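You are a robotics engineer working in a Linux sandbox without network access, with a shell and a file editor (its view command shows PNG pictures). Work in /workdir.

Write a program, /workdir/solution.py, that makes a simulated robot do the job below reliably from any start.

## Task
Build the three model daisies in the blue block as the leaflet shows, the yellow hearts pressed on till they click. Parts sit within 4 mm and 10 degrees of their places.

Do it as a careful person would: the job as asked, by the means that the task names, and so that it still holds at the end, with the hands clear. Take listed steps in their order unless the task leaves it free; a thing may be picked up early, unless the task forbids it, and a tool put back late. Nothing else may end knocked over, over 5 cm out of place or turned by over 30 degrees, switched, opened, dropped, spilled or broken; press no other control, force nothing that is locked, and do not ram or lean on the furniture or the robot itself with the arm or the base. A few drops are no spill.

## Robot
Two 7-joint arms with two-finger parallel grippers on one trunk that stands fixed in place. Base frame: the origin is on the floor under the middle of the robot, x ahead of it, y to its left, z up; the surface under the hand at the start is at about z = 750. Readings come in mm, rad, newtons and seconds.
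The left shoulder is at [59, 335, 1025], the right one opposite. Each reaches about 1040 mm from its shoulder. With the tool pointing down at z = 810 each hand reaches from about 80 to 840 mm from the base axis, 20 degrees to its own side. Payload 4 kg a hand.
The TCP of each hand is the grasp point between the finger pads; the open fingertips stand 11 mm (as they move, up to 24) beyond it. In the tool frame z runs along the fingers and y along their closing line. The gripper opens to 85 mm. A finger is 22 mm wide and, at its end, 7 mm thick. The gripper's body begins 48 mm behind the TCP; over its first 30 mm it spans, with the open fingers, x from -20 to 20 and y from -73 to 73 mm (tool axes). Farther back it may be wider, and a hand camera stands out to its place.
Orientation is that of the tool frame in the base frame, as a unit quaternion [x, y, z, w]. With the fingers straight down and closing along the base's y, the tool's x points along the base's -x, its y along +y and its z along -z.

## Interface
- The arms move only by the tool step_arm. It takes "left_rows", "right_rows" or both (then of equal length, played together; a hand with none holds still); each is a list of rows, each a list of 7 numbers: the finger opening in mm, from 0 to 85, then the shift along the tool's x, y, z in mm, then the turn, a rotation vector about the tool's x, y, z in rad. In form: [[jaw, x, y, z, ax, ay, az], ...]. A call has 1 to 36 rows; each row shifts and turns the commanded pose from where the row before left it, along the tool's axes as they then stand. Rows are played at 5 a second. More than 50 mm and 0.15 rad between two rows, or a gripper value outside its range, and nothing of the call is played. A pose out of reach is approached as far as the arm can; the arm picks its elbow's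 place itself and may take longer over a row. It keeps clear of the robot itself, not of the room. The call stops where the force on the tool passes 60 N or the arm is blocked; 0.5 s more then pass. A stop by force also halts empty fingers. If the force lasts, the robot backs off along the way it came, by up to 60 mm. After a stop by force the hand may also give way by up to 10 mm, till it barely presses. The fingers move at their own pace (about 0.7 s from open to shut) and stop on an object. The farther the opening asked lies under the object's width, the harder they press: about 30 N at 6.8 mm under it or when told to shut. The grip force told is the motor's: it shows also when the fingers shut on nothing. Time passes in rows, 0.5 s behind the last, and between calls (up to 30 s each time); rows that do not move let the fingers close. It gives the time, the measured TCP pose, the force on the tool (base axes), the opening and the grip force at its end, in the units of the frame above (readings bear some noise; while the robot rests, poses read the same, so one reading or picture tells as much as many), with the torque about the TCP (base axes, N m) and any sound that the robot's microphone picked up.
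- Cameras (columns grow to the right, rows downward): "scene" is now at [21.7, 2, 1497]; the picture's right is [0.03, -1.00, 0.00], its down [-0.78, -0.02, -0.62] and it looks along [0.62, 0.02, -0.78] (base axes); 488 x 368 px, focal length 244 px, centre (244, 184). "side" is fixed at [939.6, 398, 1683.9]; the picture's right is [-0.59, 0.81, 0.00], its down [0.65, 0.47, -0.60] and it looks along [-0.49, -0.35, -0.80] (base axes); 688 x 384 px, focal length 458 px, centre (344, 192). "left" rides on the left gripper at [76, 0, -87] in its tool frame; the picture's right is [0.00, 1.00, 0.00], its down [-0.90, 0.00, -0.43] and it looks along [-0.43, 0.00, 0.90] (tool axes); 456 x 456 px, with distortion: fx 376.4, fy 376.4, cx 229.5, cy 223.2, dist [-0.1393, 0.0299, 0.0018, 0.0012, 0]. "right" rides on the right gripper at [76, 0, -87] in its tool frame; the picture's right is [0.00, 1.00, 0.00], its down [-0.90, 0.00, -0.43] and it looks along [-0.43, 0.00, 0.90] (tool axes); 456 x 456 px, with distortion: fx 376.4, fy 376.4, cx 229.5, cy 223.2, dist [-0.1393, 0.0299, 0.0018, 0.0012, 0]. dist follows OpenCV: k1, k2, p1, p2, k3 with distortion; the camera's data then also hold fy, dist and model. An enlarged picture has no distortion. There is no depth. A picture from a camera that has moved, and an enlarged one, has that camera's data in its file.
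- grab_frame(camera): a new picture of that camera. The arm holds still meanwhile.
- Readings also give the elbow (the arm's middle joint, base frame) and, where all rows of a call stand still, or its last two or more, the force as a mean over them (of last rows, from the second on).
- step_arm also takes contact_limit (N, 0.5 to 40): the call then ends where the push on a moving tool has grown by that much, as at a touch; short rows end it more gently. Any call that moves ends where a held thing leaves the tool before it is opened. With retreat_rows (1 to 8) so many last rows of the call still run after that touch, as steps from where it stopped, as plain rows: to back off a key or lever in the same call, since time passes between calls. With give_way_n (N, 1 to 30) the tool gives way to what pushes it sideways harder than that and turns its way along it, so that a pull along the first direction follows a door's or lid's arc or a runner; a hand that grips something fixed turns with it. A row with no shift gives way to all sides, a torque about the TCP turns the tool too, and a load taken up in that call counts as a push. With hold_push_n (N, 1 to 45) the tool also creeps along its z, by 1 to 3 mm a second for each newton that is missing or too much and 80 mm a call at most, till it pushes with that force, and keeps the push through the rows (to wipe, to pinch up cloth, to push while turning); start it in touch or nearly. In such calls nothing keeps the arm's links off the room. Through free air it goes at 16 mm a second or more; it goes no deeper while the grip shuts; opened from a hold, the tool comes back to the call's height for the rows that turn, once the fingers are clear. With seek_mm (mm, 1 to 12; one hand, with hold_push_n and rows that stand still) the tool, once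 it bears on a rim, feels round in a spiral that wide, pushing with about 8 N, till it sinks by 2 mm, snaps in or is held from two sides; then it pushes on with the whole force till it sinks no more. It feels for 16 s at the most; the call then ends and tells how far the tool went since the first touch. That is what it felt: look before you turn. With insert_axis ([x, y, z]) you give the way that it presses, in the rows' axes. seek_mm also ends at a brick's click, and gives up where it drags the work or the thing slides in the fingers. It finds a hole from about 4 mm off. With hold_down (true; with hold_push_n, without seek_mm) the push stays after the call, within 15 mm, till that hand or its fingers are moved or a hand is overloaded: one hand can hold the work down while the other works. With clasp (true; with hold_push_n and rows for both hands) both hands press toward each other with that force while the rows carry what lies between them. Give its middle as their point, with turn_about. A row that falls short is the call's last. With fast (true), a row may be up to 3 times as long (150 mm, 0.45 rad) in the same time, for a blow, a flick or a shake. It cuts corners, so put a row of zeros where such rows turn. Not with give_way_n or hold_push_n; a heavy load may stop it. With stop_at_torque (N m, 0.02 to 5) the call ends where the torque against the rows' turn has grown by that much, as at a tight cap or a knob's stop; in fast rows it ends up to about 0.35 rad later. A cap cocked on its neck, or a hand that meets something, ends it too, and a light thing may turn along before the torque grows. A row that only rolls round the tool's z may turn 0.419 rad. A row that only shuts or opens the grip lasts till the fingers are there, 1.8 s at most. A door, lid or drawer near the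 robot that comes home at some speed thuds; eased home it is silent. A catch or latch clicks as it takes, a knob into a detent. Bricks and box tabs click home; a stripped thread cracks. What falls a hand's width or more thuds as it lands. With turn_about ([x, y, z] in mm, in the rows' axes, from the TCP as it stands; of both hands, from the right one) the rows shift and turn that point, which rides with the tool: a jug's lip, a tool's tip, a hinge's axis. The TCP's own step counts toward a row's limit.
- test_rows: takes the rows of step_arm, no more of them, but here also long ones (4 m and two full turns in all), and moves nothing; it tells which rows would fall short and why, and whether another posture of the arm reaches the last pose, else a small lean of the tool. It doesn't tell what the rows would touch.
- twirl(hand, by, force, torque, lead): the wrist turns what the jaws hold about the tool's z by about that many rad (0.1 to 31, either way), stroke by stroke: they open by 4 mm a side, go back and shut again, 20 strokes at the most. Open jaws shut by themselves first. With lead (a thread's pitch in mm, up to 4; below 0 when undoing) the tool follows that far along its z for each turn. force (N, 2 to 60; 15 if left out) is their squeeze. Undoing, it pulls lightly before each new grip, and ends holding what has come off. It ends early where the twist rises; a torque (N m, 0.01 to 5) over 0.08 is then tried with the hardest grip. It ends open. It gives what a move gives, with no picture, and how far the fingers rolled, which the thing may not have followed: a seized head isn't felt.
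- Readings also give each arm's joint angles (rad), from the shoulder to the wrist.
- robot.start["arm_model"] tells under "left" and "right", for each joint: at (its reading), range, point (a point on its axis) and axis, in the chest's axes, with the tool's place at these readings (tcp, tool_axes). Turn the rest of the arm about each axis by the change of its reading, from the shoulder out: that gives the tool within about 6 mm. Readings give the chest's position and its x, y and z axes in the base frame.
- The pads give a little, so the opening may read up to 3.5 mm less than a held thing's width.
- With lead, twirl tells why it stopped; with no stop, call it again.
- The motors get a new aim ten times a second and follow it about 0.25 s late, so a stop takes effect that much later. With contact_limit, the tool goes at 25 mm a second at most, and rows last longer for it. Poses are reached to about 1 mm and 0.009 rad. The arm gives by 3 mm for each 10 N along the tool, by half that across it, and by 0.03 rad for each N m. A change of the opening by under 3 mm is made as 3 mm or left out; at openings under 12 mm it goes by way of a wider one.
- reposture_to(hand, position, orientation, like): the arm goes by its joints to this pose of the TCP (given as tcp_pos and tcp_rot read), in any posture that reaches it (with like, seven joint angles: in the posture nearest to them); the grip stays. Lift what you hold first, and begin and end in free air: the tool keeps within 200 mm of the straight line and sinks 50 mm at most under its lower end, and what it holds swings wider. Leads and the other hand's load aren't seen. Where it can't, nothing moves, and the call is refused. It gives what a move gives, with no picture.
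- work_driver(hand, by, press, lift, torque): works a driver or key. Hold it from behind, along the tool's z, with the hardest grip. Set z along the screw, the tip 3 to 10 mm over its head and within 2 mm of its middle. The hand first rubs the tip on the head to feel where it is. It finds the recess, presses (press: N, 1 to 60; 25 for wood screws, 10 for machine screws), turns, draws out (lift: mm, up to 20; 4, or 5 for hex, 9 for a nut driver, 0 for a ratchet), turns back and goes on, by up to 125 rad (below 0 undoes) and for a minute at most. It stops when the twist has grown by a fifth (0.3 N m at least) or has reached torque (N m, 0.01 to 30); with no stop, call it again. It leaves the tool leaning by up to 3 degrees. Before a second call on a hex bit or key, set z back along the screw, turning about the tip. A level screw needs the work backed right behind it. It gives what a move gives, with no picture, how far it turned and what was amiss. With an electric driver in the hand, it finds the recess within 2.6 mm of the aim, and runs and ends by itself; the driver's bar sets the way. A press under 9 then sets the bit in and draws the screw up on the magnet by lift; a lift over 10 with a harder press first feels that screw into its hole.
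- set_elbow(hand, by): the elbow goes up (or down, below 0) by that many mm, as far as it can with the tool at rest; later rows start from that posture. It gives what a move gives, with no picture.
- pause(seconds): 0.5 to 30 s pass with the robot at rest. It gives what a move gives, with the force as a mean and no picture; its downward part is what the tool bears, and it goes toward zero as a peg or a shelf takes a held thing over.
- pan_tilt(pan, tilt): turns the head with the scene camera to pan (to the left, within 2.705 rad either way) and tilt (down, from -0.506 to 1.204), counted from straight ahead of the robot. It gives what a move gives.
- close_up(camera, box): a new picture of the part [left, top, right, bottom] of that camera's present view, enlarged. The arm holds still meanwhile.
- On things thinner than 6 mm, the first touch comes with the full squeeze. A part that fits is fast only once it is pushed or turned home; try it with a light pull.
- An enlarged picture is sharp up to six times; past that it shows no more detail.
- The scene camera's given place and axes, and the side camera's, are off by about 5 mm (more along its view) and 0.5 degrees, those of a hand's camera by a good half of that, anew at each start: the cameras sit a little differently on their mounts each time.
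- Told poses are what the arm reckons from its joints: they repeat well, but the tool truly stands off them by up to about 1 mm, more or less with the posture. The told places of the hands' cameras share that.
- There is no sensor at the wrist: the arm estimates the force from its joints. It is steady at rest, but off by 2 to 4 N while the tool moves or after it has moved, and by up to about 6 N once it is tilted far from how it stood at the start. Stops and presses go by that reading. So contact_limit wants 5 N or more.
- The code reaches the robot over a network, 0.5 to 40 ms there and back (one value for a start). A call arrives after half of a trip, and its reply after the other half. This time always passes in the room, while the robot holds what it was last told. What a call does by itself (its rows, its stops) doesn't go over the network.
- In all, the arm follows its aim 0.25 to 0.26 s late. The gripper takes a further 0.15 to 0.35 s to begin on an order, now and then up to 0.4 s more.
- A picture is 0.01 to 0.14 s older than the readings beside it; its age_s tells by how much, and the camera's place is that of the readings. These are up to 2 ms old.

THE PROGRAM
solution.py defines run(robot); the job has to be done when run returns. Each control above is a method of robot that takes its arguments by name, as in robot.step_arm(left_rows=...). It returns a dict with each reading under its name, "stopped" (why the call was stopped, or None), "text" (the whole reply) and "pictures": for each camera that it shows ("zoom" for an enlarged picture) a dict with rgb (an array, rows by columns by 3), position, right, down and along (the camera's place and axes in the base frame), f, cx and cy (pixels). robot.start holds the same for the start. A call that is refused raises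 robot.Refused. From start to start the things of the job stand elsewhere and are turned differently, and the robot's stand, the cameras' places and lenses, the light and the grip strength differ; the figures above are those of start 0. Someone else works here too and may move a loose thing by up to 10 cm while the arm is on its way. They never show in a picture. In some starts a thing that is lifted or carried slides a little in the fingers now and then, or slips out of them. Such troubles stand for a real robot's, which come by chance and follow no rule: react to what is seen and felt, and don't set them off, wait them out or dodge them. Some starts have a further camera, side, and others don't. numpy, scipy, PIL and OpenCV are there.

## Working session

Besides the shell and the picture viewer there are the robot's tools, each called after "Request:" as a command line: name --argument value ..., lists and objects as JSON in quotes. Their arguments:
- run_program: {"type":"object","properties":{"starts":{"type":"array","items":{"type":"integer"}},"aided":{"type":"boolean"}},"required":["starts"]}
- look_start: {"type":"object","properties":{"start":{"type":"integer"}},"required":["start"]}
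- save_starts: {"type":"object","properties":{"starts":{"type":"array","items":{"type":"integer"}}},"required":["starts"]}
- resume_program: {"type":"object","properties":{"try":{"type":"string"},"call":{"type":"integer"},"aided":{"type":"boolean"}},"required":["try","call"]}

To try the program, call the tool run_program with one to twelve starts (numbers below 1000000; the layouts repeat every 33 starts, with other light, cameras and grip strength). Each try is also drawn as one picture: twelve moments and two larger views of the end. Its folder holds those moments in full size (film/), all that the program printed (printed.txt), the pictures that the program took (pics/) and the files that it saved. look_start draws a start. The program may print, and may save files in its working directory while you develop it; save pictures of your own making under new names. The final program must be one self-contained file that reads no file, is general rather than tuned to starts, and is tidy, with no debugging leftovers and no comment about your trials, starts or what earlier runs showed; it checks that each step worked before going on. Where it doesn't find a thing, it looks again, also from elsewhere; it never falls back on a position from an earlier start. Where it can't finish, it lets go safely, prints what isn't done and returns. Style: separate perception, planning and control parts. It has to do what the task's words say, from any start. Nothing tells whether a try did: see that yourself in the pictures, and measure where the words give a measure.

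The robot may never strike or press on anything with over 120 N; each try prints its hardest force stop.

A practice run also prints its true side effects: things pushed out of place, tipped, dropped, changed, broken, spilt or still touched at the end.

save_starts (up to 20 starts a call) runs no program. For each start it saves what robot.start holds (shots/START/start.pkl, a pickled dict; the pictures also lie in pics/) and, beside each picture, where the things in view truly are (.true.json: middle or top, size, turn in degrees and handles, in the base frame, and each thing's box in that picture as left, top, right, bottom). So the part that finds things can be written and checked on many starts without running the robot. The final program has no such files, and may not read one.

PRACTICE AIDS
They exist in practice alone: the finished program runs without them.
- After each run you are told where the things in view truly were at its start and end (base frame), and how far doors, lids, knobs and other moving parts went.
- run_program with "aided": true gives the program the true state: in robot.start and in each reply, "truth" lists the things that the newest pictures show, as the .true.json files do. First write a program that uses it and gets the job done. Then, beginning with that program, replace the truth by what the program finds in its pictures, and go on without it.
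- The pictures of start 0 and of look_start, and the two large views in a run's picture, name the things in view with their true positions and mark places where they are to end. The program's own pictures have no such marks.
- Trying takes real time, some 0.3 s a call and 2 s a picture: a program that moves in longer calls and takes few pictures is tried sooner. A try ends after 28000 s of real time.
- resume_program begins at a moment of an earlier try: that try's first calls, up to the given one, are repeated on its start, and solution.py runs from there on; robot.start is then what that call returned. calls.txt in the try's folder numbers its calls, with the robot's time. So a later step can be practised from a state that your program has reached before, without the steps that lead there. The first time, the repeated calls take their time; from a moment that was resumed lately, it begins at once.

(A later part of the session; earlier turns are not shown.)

```bash
cd /workdir && ls src tmp && wc -l src/*.py && cat src/60_job.py
```

```text
src:
00_head.py
05_shapes.py
10_view.py
15_survey.py
20_locate.py
30_plan.py
35_grasp.py
40_control.py
45_crew.py
50_lookout.py
60_job.py

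tmp:
a.png
b.png
base.py
c.png
cal.py
case_014_start4_700.pkl
case_014_start6_1100.pkl
case_014_start6_320.pkl
case_014_start9_550.pkl
d1.py
dev1.py
dev2.py
dev3.py
dev4.py
devlib.py
e1.py
ed.py
geo.py
hist.py
ims.pkl
kin.py
m.png
m2.png
mont.py
off.py
s.py
show.png
show.py
src_014
t.py
t1.py
t2.py
t3.py
t4.py
t5.py
t_blk.py
t_load.py
t_stem.py
tr.sh
trace.py
truth.py
   117 src/00_head.py
   238 src/05_shapes.py
   180 src/10_view.py
   169 src/15_survey.py
   167 src/20_locate.py
   237 src/30_plan.py
   287 src/35_grasp.py
   199 src/40_control.py
    80 src/45_crew.py
   200 src/50_lookout.py
   286 src/60_job.py
  2160 total
# ======================================================================================================
# The job
# ======================================================================================================

TURNS = 24              # a daisy is given up after so many steps that get it no further
TOUCH, FIRMEST = 8.0, 48.0      # newtons
AIMS = np.array([(0, 0, 0), (0, 0, 0), (1, 0, 0), (-1, 0, 0), (0, 1, 0), (0, -1, 0), (2, 0, 0), (-2, 0, 0)])
FEELERS = [np.zeros(3)] + [radius * heading(yaw + 33 * radius) for radius, yaw in grid((0.9, 1.8), (0, 180, 90, 270))]


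class Builder:
    """Takes parts and puts them on the daisies."""

    def __init__(self, robot):
        self.link, self.scene = Link(robot), Scene()
        self.crew = Crew(self.link, self.scene)
        self.lookout = Lookout(self.crew)
        self.is_upset = False
        self.redone = collections.Counter()
        self.doubts = []

    def prepare(self):
        for hand in self.crew.hands:
            hand.glide(moved(hand.aim, max(0.0, SAFE_Z - hand.aim[2, 3]) * UP), 30)
        for hand in self.crew.hands:
            self.crew.park(hand)
            self.lookout.calibrate(hand)
        for attempt in range(4):
            with contextlib.suppress(Setback):
                return self.lookout.survey(by_hands=attempt % 2 == 1, anew=True)
        raise Lost("the block on its board isn't to be found")

    def grip(self, part, transfer, hover):
        """Look at a part from so high over it, go down and close the fingers on it."""
        hand, shape = transfer.hand, part.shape
        self.crew.make_way(hand)
        hand.set_jaw(shape.width + OPENING)
        grip = part.pose @ inverse(transfer.load_pose)
        way = way_up(grip)
        self.crew.travel(hand, moved(grip, hover * way))
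        self.lookout.check_part(hand, part, carry(grip, PAD_MIDDLE))
        grip = part.pose @ inverse(transfer.load_pose)
        if not hand.creep(grip, way, (24, 14)):
            hand.feel(grip, TOUCH, 3.0)
        short = (inverse(hand.pose) @ grip)[:3, 3]
        if np.linalg.norm(short) > 3.5:
            raise Setback(f"something is in the way to the {shape.name}")
        hand.take(shape, moved(transfer.load_pose, short * (1, 0, 1)))

    def pick(self, part, transfer):
        hand, grip = transfer.hand, part.pose @ inverse(transfer.load_pose)
        lift = 45.0 if part in self.scene.loose else part.shape.entry + 14
        self.lookout.misses.append(part.middle)
        try:
            self.grip(part, transfer, max(HOVER, lift - 7))
            self.scene.remove(part)
            self.lookout.misses.pop()
        finally:
            hand.back_off(grip, lift)
        self.lookout.check_load(hand)

    def _placement(self, hand, destination):
        best = best_placement(hand, hand.load, hand.load_pose, destination, self.scene, strict=False)
        if best is None:
            raise Setback(f"the {hand.side} hand can't bring the {hand.load.name} there")
        return best[1]

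    def set_down(self, hand, spots):
        placement = self._placement(hand, spots)
        self.crew.travel(hand, spots.aiming_pose(placement, hand.load_pose))
        self.lookout.check_load(hand)
        part = Part(hand.load, placement @ hand.load_pose)
        sink = min(part.lowest, Body.of_hand(hand.width).lowest(placement) - 1) - BOARD_Z
        hand.feel(moved(placement, -sink * UP), TOUCH)
        hand.let_go()
        self.scene.loose.append(settled(part))
        hand.glide(moved(hand.aim, 45 * UP))

    def line_up(self, hand, daisy):
        """Bring the held part over its place till the camera agrees. Returns the tool pose in which it is seated."""
        host = daisy.parts[0] if daisy.parts else self.scene.block
        for _ in range(3):
            destination = daisy_destination(self.scene, daisy, hand.load)
            placement = self._placement(hand, destination)
            self.crew.travel(hand, destination.aiming_pose(placement, hand.load_pose))
            place = inverse(host.pose) @ placement @ hand.load_pose
            if not self.lookout.check_load(hand):
                break
            seated = self.lookout.check_place(hand, daisy) @ place @ inverse(hand.load_pose)
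            if angle_between(seated[:3, 2], placement[:3, 2]) < 6 and np.linalg.norm((seated - placement)[:3, 3]) < 12:
                return seated
        raise Setback(f"the {hand.load.name} has shifted in the fingers")

    def slide_home(self, hand, seated, axis):
        """Lower the held part by feel, and feel round where it catches. Returns whether it is on its place.

        A light grip can't feel the seat: there the camera has to show that the part came down undisturbed.
        """
        shape = hand.load
        narrows = shape.entry - CALYX.seat * (shape is LEAF)

        def height():
            return (hand.pose[:3, 3] - seated[:3, 3]) @ axis

        hand.glide(moved(seated, (shape.entry + 12) * axis))
        if hand.creep(seated, axis, narrows + np.array([9, 6, 3.5])):
            return False
        for offset in FEELERS:
            if offset.any():
                hand.glide(moved(seated, offset + (height() + 3) * axis), 2.0)
            if not hand.feel(moved(seated, offset - (1.5 if shape.is_soft else 10) * axis), TOUCH, 2.0):
                return shape.is_soft and self.lookout.check_load(hand)
            if not shape.leeway < height() < shape.entry - 5:
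                return abs(height()) < shape.leeway
        return shape in FITTINGS

    def fit(self, hand, daisy):
        """Put the held part in its place, let go and draw back. Where it misses, aim a little to each side."""
        shape, daisy.is_in_doubt = hand.load, True
        for aside in AIMS:
            seated = self.line_up(hand, daisy)
            seated = moved(seated, shape.catch * turn(UP, azimuth(seated[:3, 0])) @ aside)
            part = Part(shape, seated @ hand.load_pose)
            axis, clicks = part.pose[:3, 2], self.link.clicks
            try:
                if self.slide_home(hand, seated, axis) or self.link.clicks > clicks:
                    hand.let_go()
                    daisy.parts.append(part)
                    return
            finally:
                daisy.has_clicked = shape is HEART and self.link.clicks > clicks
                if shape in STEMS and hand.load is None:
                    hand.glide(moved(hand.aim, -45 * hand.aim[:3, 2]))
                else:
                    hand.glide(moved(seated, (shape.entry + 12) * axis))
        raise Setback(f"the {shape.name} doesn't go on")

    def deliver(self, part, daisy):
        """Bring a part to its daisy, or, where it lies badly for that, to a better place on the board."""
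        destination = daisy_destination(self.scene, daisy, part.shape)
        transfer, goal = plan_delivery(self.crew.hands, part, destination, self.scene)
        if transfer is None:
            self.lookout.misses.append(part.middle)
            raise Setback(f"there is no way to take the {part.shape.name}")
        self.pick(part, transfer)
        if goal is destination:
            self.fit(transfer.hand, daisy)
        else:
            self.set_down(transfer.hand, goal)

    def press(self, daisy):
        """Push a heart down with the shut fingertips, harder and harder till it clicks."""
        hand, pose = plan_press(self.crew.hands, daisy, self.scene)
        self.crew.make_way(hand)
        hand.set_jaw(0)
        self.crew.travel(hand, moved(pose, 25 * UP))
        try:
            hand.creep(pose, UP, (15, 9, 4))
            clicks, idle, goal = self.link.clicks, hand.force[2], moved(pose, -2 * UP)
            while not daisy.has_clicked and hand.force[2] - idle < FIRMEST and (pose - goal)[2, 3] < 55:
                drift = (hand.pose - pose)[:3, 3]
                if drift[2] < -9:
                    raise Setback("the fingertips found no heart to press")
                goal = moved(goal, -4 * UP - 0.5 * drift * (1, 1, 0))
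                hand.push(goal)
                daisy.has_clicked = self.link.clicks > clicks
        finally:
            hand.glide(moved(pose, 25 * UP), 8)

    def confirm(self, daisy):
        """See that a daisy's newest part sits right. If it doesn't, it is put on anew or sought on the table."""
        part = daisy.parts[-1]
        pose = self.lookout.check_fitted(daisy, part)
        if pose is None and not daisy.has_clicked and self.lookout.is_loose(part.shape):
            return self.scene.remove(part)
        rise = 0.0 if pose is None else (pose - self.scene.place(daisy, part.shape))[2, 3]
        too_high = rise > 4 and not daisy.has_clicked
        askew = pose is not None and part.shape is LEAF and abs(self.scene.leaf_turn(pose)) > 6
        if (too_high or askew) and self.redone[daisy, part.shape] < 2:
            self.redone[daisy, part.shape] += 1
            part.pose = pose
            return self.deliver(part, daisy)
        if pose is None or too_high:
            self.doubts.append(f"The {part.shape.name} of the daisy with the {daisy.stem.name} may not sit right.")
        elif part.shape is LEAF:
            part.pose = moved(pose, -rise * UP)
        daisy.is_in_doubt = False

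    def set_true(self, daisy):
        """Take a finished daisy by its heart, stand it upright and turn its leaves along the block."""
        heart = daisy.parts[-1]
        transfer, change = plan_truing(self.crew.hands, daisy, self.scene)
        hand, grip = transfer.hand, heart.pose @ inverse(transfer.load_pose)
        try:
            self.grip(heart, transfer, HOVER)
            hand.glide(change @ hand.aim, 2.0)
            daisy.move(change)
        finally:
            if hand.load:
                hand.let_go()
            hand.back_off(grip, 30)

    def true_up(self, daisy):
        """Look a finished daisy over and set it right. Returns whether it was then seen to stand true."""
        leaf, heart = daisy.parts[1], daisy.parts[-1]
        for tries_left in reversed(range(6)):
            seen = [self.lookout.check_fitted(daisy, part) for part in (leaf, heart)]
            if seen[0] is not None:
                leaf.pose = spun(leaf.pose, [self.scene.leaf_turn(seen[0]) - self.scene.leaf_turn(leaf.pose)])[0]
            aside = np.linalg.norm((heart.middle - self.scene.foot(daisy))[:2])
            is_true = aside < 3.0 and abs(self.scene.leaf_turn(leaf.pose)) < 6
            if is_true and all(pose is not None for pose in seen):
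                return True
            with contextlib.suppress(Setback):
                if tries_left and not is_true:
                    self.set_true(daisy)
        return False

    def recover(self):
        """After a setback: lay down what a hand still holds and look at everything anew."""
        for hand in self.crew.hands:
            if hand.load:
                with contextlib.suppress(Setback):
                    self.lookout.check_load(hand)
            if hand.load:
                self.set_down(hand, BareSpots(self.scene, hand.load))
        self.lookout.survey()
        for daisy in self.scene.daisies:
            if daisy.is_in_doubt and daisy.missing:
                self.lookout.check_next(daisy)
        self.is_upset = False

    def advance(self, daisy):
        """Take the next step that a daisy needs."""
        if self.is_upset:
            self.recover()
        elif daisy.is_in_doubt and daisy.parts:
            self.confirm(daisy)
        elif daisy.missing:
            daisy.is_in_doubt = False
            self.deliver(self.lookout.find(daisy.missing[0]), daisy)
        else:
            self.press(daisy)

    def build(self):
        """Do each of the leaflet's steps for all daisies before the next, the shortest daisy first."""
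        waiting = sorted(self.scene.daisies, key=lambda daisy: daisy.stem.height)
        turns = collections.Counter()
        while waiting:
            daisy = min(waiting, key=lambda daisy: (not daisy.is_in_doubt, min(len(daisy.parts), len(FITTINGS))))
            turns[daisy, len(daisy.parts)] += 1
            try:
                self.advance(daisy)
            except Lost as loss:
                print(loss)
                turns[daisy, len(daisy.parts)] += TURNS
            except Setback as setback:
                print(f"Trying again: {setback}")
                self.is_upset = True
            if daisy.is_done or turns[daisy, len(daisy.parts)] > TURNS:
                waiting.remove(daisy)

    def finish(self):
        if any(hand.load for hand in self.crew.hands):
            with contextlib.suppress(Setback):
                self.recover()
        with contextlib.suppress(Setback):
            self.crew.make_way()


def run(robot):
    builder = Builder(robot)
    try:
        builder.prepare()
    except Setback as setback:
        print(f"Nothing is built: {setback}")
        return
    builder.build()
    for daisy in builder.scene.daisies:
        if not daisy.is_done:
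            step = f"from the {daisy.missing[0].name} on" if daisy.missing else "whose heart hasn't clicked"
            builder.doubts.append(f"Not done: the daisy with the {daisy.stem.name}, {step}.")
        elif not builder.true_up(daisy):
            builder.doubts.append(f"The daisy with the {daisy.stem.name} may not stand quite true.")
    builder.finish()
    print("\n".join(builder.doubts) or "All three daisies are built.")
```

```bash
cd /workdir && cat src/00_head.py src/05_shapes.py
```

```text
"""Build three model daisies in the blue block: stems, leaf pairs, calyxes, petal rings, hearts.

Lengths are in mm, poses are 4 x 4 matrices in the base frame. A part's own frame has its origin in
the middle of its underside and z along its hole or shaft.
The file has five parts: geometry, perception, planning, control and the job itself.
"""
import collections
import contextlib
import copy
import itertools
from dataclasses import dataclass, field, replace

import cv2
import numpy as np
from scipy.linalg import block_diag
from scipy.spatial.transform import Rotation

# ======================================================================================================
# Geometry
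# ======================================================================================================

UP = np.array([0.0, 0.0, 1.0])
TOOL_DOWN = np.diag([-1.0, 1.0, -1.0])
TABLE_Z = 750.0
BOARD_Z = TABLE_Z + 12.0


class Setback(Exception):
    """A step didn't work; the caller may look again and retry."""


class Lost(Setback):
    """A thing can't be found, however one looks."""


def unit(v):
    return np.asarray(v, float) / np.linalg.norm(v)


def turn(axis, degrees):
    return Rotation.from_rotvec(unit(axis) * np.radians(degrees)).as_matrix()


def make_pose(rotation=None, position=(0.0, 0.0, 0.0)):
    pose = np.eye(4)
    if rotation is not None:
        pose[:3, :3] = rotation
    pose[:3, 3] = position
    return pose


def moved(pose, shift):
    return make_pose(pose[:3, :3], pose[:3, 3] + shift)


def carry(pose, points):
    """Points given in a pose's frame, expressed in the frame that the pose is given in."""
    return np.asarray(points, float) @ pose[:3, :3].T + pose[:3, 3]


def turned(pose, rotation, pivot):
    return make_pose(rotation, pivot - rotation @ pivot) @ pose


def spun(pose, degrees):
    """A pose turned about its own z by each of some angles."""
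    return np.array([pose @ make_pose(turn(UP, d)) for d in degrees])


def inverse(pose):
    return np.linalg.inv(pose)


def separation(a, b):
    """How far two poses are apart, a turn counting as at a lever of 150 mm."""
    step = inverse(a) @ b
    return max(np.linalg.norm(step[:3, 3]), 150 * Rotation.from_matrix(step[:3, :3]).magnitude())


def angle_between(a, b):
    return np.degrees(np.arctan2(np.linalg.norm(np.cross(a, b)), np.dot(a, b)))


def swing(a, b):
    """The shortest rotation that takes direction a to direction b."""
    axis = np.cross(a, b)
    if np.linalg.norm(axis) < 1e-9:
        axis = np.cross(a, [0.6, 0.8, 0.0])
    return turn(axis, angle_between(a, b))


def heading(degrees):
    return np.array([np.cos(np.radians(degrees)), np.sin(np.radians(degrees)), 0.0])


def azimuth(v):
    return np.degrees(np.arctan2(v[1], v[0]))


def hand_rotation(yaw, tilt):
    """The hand points down and leans by tilt toward the heading yaw; its camera is on top if tilt > 0."""
    return turn(UP, yaw) @ TOOL_DOWN @ turn([0, 1, 0], tilt)


def grid(*axes):
    return np.array(list(itertools.product(*axes)), float)


def span(low, high, step):
    return np.linspace(low, high, int(np.ceil(abs(high - low) / step)) + 1)


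CAMERA_MOUNT = make_pose(np.array([[0, 1, 0], [-0.9024, 0, -0.4309], [-0.4309, 0, 0.9024]]).T, [76.3, 0, -87])
PAD_HALF, PAD_TIP, PAD_BACK = 11.0, 24.3, -13.2     # finger pads in the tool frame, jaws nearly shut
PAD_MIDDLE = np.array([0.0, 0.0, PAD_TIP - 9])      # about where a held part touches them


# ======================================================================================================
# The kit
# ======================================================================================================

HOLE_DEPTH = 27.5
LEAN = 0.042            # a stem has play in its hole and leans by up to this slope


def lathe(*profile, sides=36):
    """The corners of a convex turned solid, from (radius, z) pairs."""
    return np.array([r * heading(a) + z * UP for r, z in profile for a in np.arange(sides) * 360 / sides])


def balls(points, radius):
    """Obstacles are kept as balls: rows of x, y, z and radius."""
    points = np.reshape(points, (-1, 3))
    return np.c_[points, np.full(len(points), float(radius))]


def rod(a, b, radius):
    """Balls along a line."""
    count = int(np.linalg.norm(np.subtract(b, a)) / max(3.0, 0.6 * radius)) + 2
    return balls(np.linspace(a, b, count), radius)


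@dataclass(eq=False)
class Shape:
    """A kind of thing, made up of convex solids."""
    name: str
    colour: str
    solids: list
    width: float = 0.0                          # between the pads
    bands: tuple = ()                           # stretches of the axis that the pads may hold
    seat: float = 0.0                           # how far its underside ends under the stem's tip
    marks: tuple = ()                           # dark patches on it: their corners, and the way that they face
    screens: tuple = ()                         # solids that hide its outline or have its colour
    finger_floor: float = -np.inf               # the fingers must stay this far over its underside
    ragged: float = 0.0                         # how far its true outline strays from that of the solids
    swell: float = 0.4                          # how much wider or narrower it may look
    is_round: bool = True
    leeway: float = 6.0                         # it may be let go within this height of its seat
    catch: float = 1.2                          # it finds its way onto its place from this far aside
    is_soft: bool = False                       # it would squash in a firm grip, so it is held lightly
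    topple: float = 0.0                         # let go on the board, it falls upright from a tilt under this

    def __post_init__(self):
        self.points = np.vstack(self.solids)
        self.bounds = (self.points.min(0), self.points.max(0))
        self.height = self.bounds[1][2]
        self.radius = np.linalg.norm(self.points[:, :2], axis=1).max()
        self.middle = UP * self.height / 2
        self.entry = self.seat or HOLE_DEPTH    # how far it slides from where it first meets its place


def mouths(radius, height):
    return (lathe((radius, height)), UP), (lathe((radius + 0.3, 0)), -UP)


def wing_solids():
    """Both wings of a leaf pair, in short slices; each rib is distance from the hub's axis, half width, z."""
    ribs = [(6, 3.2, 2.8), (10, 3.9, 5.2), (13.4, 6.4, 6.9), (17, 6.0, 7.9), (20.7, 8.1, 8.2), (24, 6.2, 7.9),
            (27.9, 7.7, 6.8), (31, 4.8, 5.3), (35, 4.2, 3.1), (37.2, 1.0, 1.6)]
    sections = [grid([x], (-w, w), (z - 0.5, z + 0.5)) for x, w, z in ribs]
    return [np.vstack(pair) * (side, 1, 1) for side in (1, -1) for pair in zip(sections, sections[1:])]


def stem_shape(size, length):
    shoulder, collar = length - CALYX.seat, length - LEAF.seat
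    solids = [lathe((2.0, 0), (3.5, 2), (3.5, shoulder), sides=24),
              lathe((3.5, collar - 6.5), (6, collar - 2), (6, collar), sides=24),
              lathe((2, shoulder), (2, length - 2), (1.1, length), sides=24)]
    spots = [spot for spot in (length - 60, length - 139) if 60 < spot < 125]
    stem = Shape(f"{size} stem", "green", solids, 7.0, tuple((spot - 14, spot + 14) for spot in spots),
                 leeway=13.0, catch=3.5)
    stem.middle = UP * shoulder / 2
    return stem


LEAF = Shape("leaf pair", "green", [lathe((7, 0), (7, 14))] + wing_solids(), 14.0, ((0.5, 14),), 81.0,
             mouths(3.9, 14), is_round=False, catch=2.5, topple=74)
CALYX = Shape("calyx", "green", [lathe((7.2, 0), (8.9, 2), (8.9, 11))], 17.8, ((2, 11),), 26.0,
              mouths(2.3, 11), topple=38)
RING = Shape("petal ring", "white", [lathe((28.7, 1), (28.7, 2.5)), lathe((6.5, 0), (6.5, 12))], 13.0, ((3, 12),),
             15.0, mouths(2.3, 12), finger_floor=4.3, ragged=1.8, is_soft=True, topple=74)
HELD_RING = replace(RING, marks=((lathe((6.2, 12)), UP),))      # in the hand's shadow its hub is dark
HEART = Shape("heart", "yellow", [lathe((11, 0), (11, 10.5), (9.7, 13), (6.5, 15), (0, 16))], 22.0, ((0, 11),),
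              11.0, ((lathe((7.7, 0)), -UP),), finger_floor=1.5, catch=2.0, topple=42)
FITTINGS = (LEAF, CALYX, RING, HEART)           # in the leaflet's order
STEMS = (stem_shape("short", 141), stem_shape("tall", 211), stem_shape("medium", 176))
HOLES = (80.0, 0.0, -80.0)                      # along the block, from its left end: one for each of STEMS
BLOCK = Shape("block", "blue", [np.vstack([grid((-118 + a, 118 - a), (-42 + b, 42 - b), (c, 34 - c))
                                           for a, b, c in ((0, 3, 3), (3, 0, 3), (3, 3, 0), (1.3, 1.3, 1.3))])],
              marks=[(lathe((6.0, 34)) + (along, 0, 0), UP) for along in HOLES], swell=1.5, is_round=False)
BOARD = Shape("board", "yellow", [grid((-350, 350), (-260, 260), (0, BOARD_Z - TABLE_Z))], is_round=False)
LEAFLET_LEAN = make_pose(turn((1, 0, 0), 27))
LEAFLET = Shape("leaflet", "white", [carry(LEAFLET_LEAN, grid((-213, 213), (-1, 0), (0, 290)))])
REST_HEIGHT, REST_PLACES = 16.0, (36, 114)      # a stem lies this high over the board, on rests this far from its tip


@dataclass(eq=False)
class Part:
    shape: Shape
    pose: np.ndarray

    @property
    def middle(self):
        return carry(self.pose, self.shape.middle)

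    @property
    def tilt(self):
        return angle_between(self.pose[:3, 2], UP)

    @property
    def lowest(self):
        return carry(self.pose, self.shape.points)[:, 2].min()

    @property
    def balls(self):
        shape = self.shape
        if shape in STEMS:
            collar = shape.height - LEAF.seat - 4
            local = [rod(3.5 * UP, (shape.height - CALYX.seat - 2) * UP, 3.5), balls(collar * UP, 5),
                     rod((shape.height - CALYX.seat) * UP, (shape.height - 2) * UP, 2)]
        elif shape is BLOCK:
            local = [balls(grid(span(-114, 114, 7), span(-38, 38, 7), [30]), 4)]
        elif shape is LEAFLET:
            props = [(x, y, z) for x, y, z in grid((-165, 165), span(-140, -35, 25), span(15, 215, 25)) if z < -2 * y - 45]
            local = [balls(carry(LEAFLET_LEAN, grid(span(-209, 209, 11), [-4], span(4, 286, 11))), 7), balls(props, 20)]
        elif shape is RING:
            local = [balls(lathe(*((r, 1) for r in (10, 15, 20, 25, 29))), 2), balls(5.5 * UP, 6.5)]
        elif shape is LEAF:
            local = [balls(shape.points, 0.5)]
        else:
            local = [balls(lathe((shape.radius - 3, 3), (shape.radius - 3, shape.height - 3), sides=10), 3)]
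        local = np.vstack(local)
        return np.c_[carry(self.pose, local[:, :3]), local[:, 3]]


def swollen(solids, margin):
    return [(solid[:, None] + margin * np.vstack([np.eye(3), -np.eye(3)])).reshape(-1, 3) for solid in solids]


def rest_balls(stem):
    """The two rests under a lying stem."""
    frames = [make_pose(turn(UP, azimuth(stem.pose[:3, 2])), (*carry(stem.pose, (stem.shape.height - d) * UP)[:2], BOARD_Z))
              for d in REST_PLACES]
    return np.vstack([balls(carry(frame, grid((-2, 2), (-10, -5, 5, 10), (8, 15))), 3) for frame in frames])


@dataclass(eq=False)
class Daisy:
    """One of the three flowers: its hole and the parts that it has so far, the stem first."""
    stem: Shape
    along: float
    parts: list = field(default_factory=list)
    has_clicked: bool = False
    is_in_doubt: bool = False                   # a hand has been at it since it was last looked over

    @property
    def missing(self):
        return ((self.stem,) + FITTINGS)[len(self.parts):]

    @property
    def is_done(self):
        return self.has_clicked and not self.missing and not self.is_in_doubt

    def seat(self, shape):
        """The pose of a fitting that sits in its place, but for its turn about the stem."""
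        return self.parts[0].pose @ make_pose(None, (self.stem.height - shape.seat) * UP)

    def leaning(self, foot, point):
        """The move that takes the stem's foot to one place and leans it through another."""
        pose = self.parts[0].pose
        return make_pose(swing(pose[:3, 2], point - foot) @ pose[:3, :3], foot) @ inverse(pose)

    def leanings(self, foot, step):
        """Moves to all the leans that the stem may have, with its tip a step apart."""
        tips = grid(*[span(-LEAN * self.stem.height, LEAN * self.stem.height, step)] * 2, [self.stem.height])
        return [self.leaning(foot, foot + tip) for tip in tips]

    def move(self, change):
        for part in self.parts:
            part.pose = change @ part.pose


class Scene:
    """What is known of the things on the table."""

    def __init__(self):
        self.block = self.board = self.leaflet = None
        self.loose = []
        self.daisies = [Daisy(stem, along) for stem, along in zip(STEMS, HOLES)]
        self.fixtures = {"stand": np.vstack([rod((60, side * 330, 740), (60, side * 330, 1000), 62) for side in (1, -1)]
                                            + [rod((0, 0, 740), (0, 0, 1560), 60)])}

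    def hole(self, daisy):
        """The pose of a stem that stands in the daisy's hole."""
        return self.block.pose @ make_pose(None, (daisy.along, 0, BLOCK.height - HOLE_DEPTH))

    def foot(self, daisy):
        return self.hole(daisy)[:3, 3]

    def place(self, daisy, shape):
        """The pose of a part that sits in its place; a leaf pair lies along the block."""
        if shape is daisy.stem:
            return self.hole(daisy)
        seat = daisy.seat(shape)
        return make_pose(swing(UP, seat[:3, 2]) @ self.block.pose[:3, :3], seat[:3, 3])

    def surplus(self, shape):
        """How many more of these parts lie loose than the daisies lack."""
        return sum(part.shape is shape for part in self.loose) - sum(shape in daisy.missing for daisy in self.daisies)

    def leaf_turn(self, pose):
        """By how many degrees a leaf pair is turned from the block's length."""
        return (azimuth(pose[:3, 0]) - azimuth(self.block.pose[:3, 0]) + 90) % 180 - 90

    def move_block(self, pose):
        self.block = self.block or Part(BLOCK, pose)
        for daisy in self.daisies:
            daisy.move(pose @ inverse(self.block.pose))
        self.block.pose = pose

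    def remove(self, part):
        for parts in [self.loose] + [daisy.parts for daisy in self.daisies]:
            if part in parts:
                parts.remove(part)

    @property
    def standing(self):
        """The block, what is built in it, and the leaflet."""
        things = [self.block, self.leaflet] + [part for daisy in self.daisies for part in daisy.parts]
        return [thing for thing in things if thing is not None]

    def obstacles(self, without=()):
        return np.vstack([t.balls for t in self.standing + self.loose if t not in without] + list(self.fixtures.values()))
```

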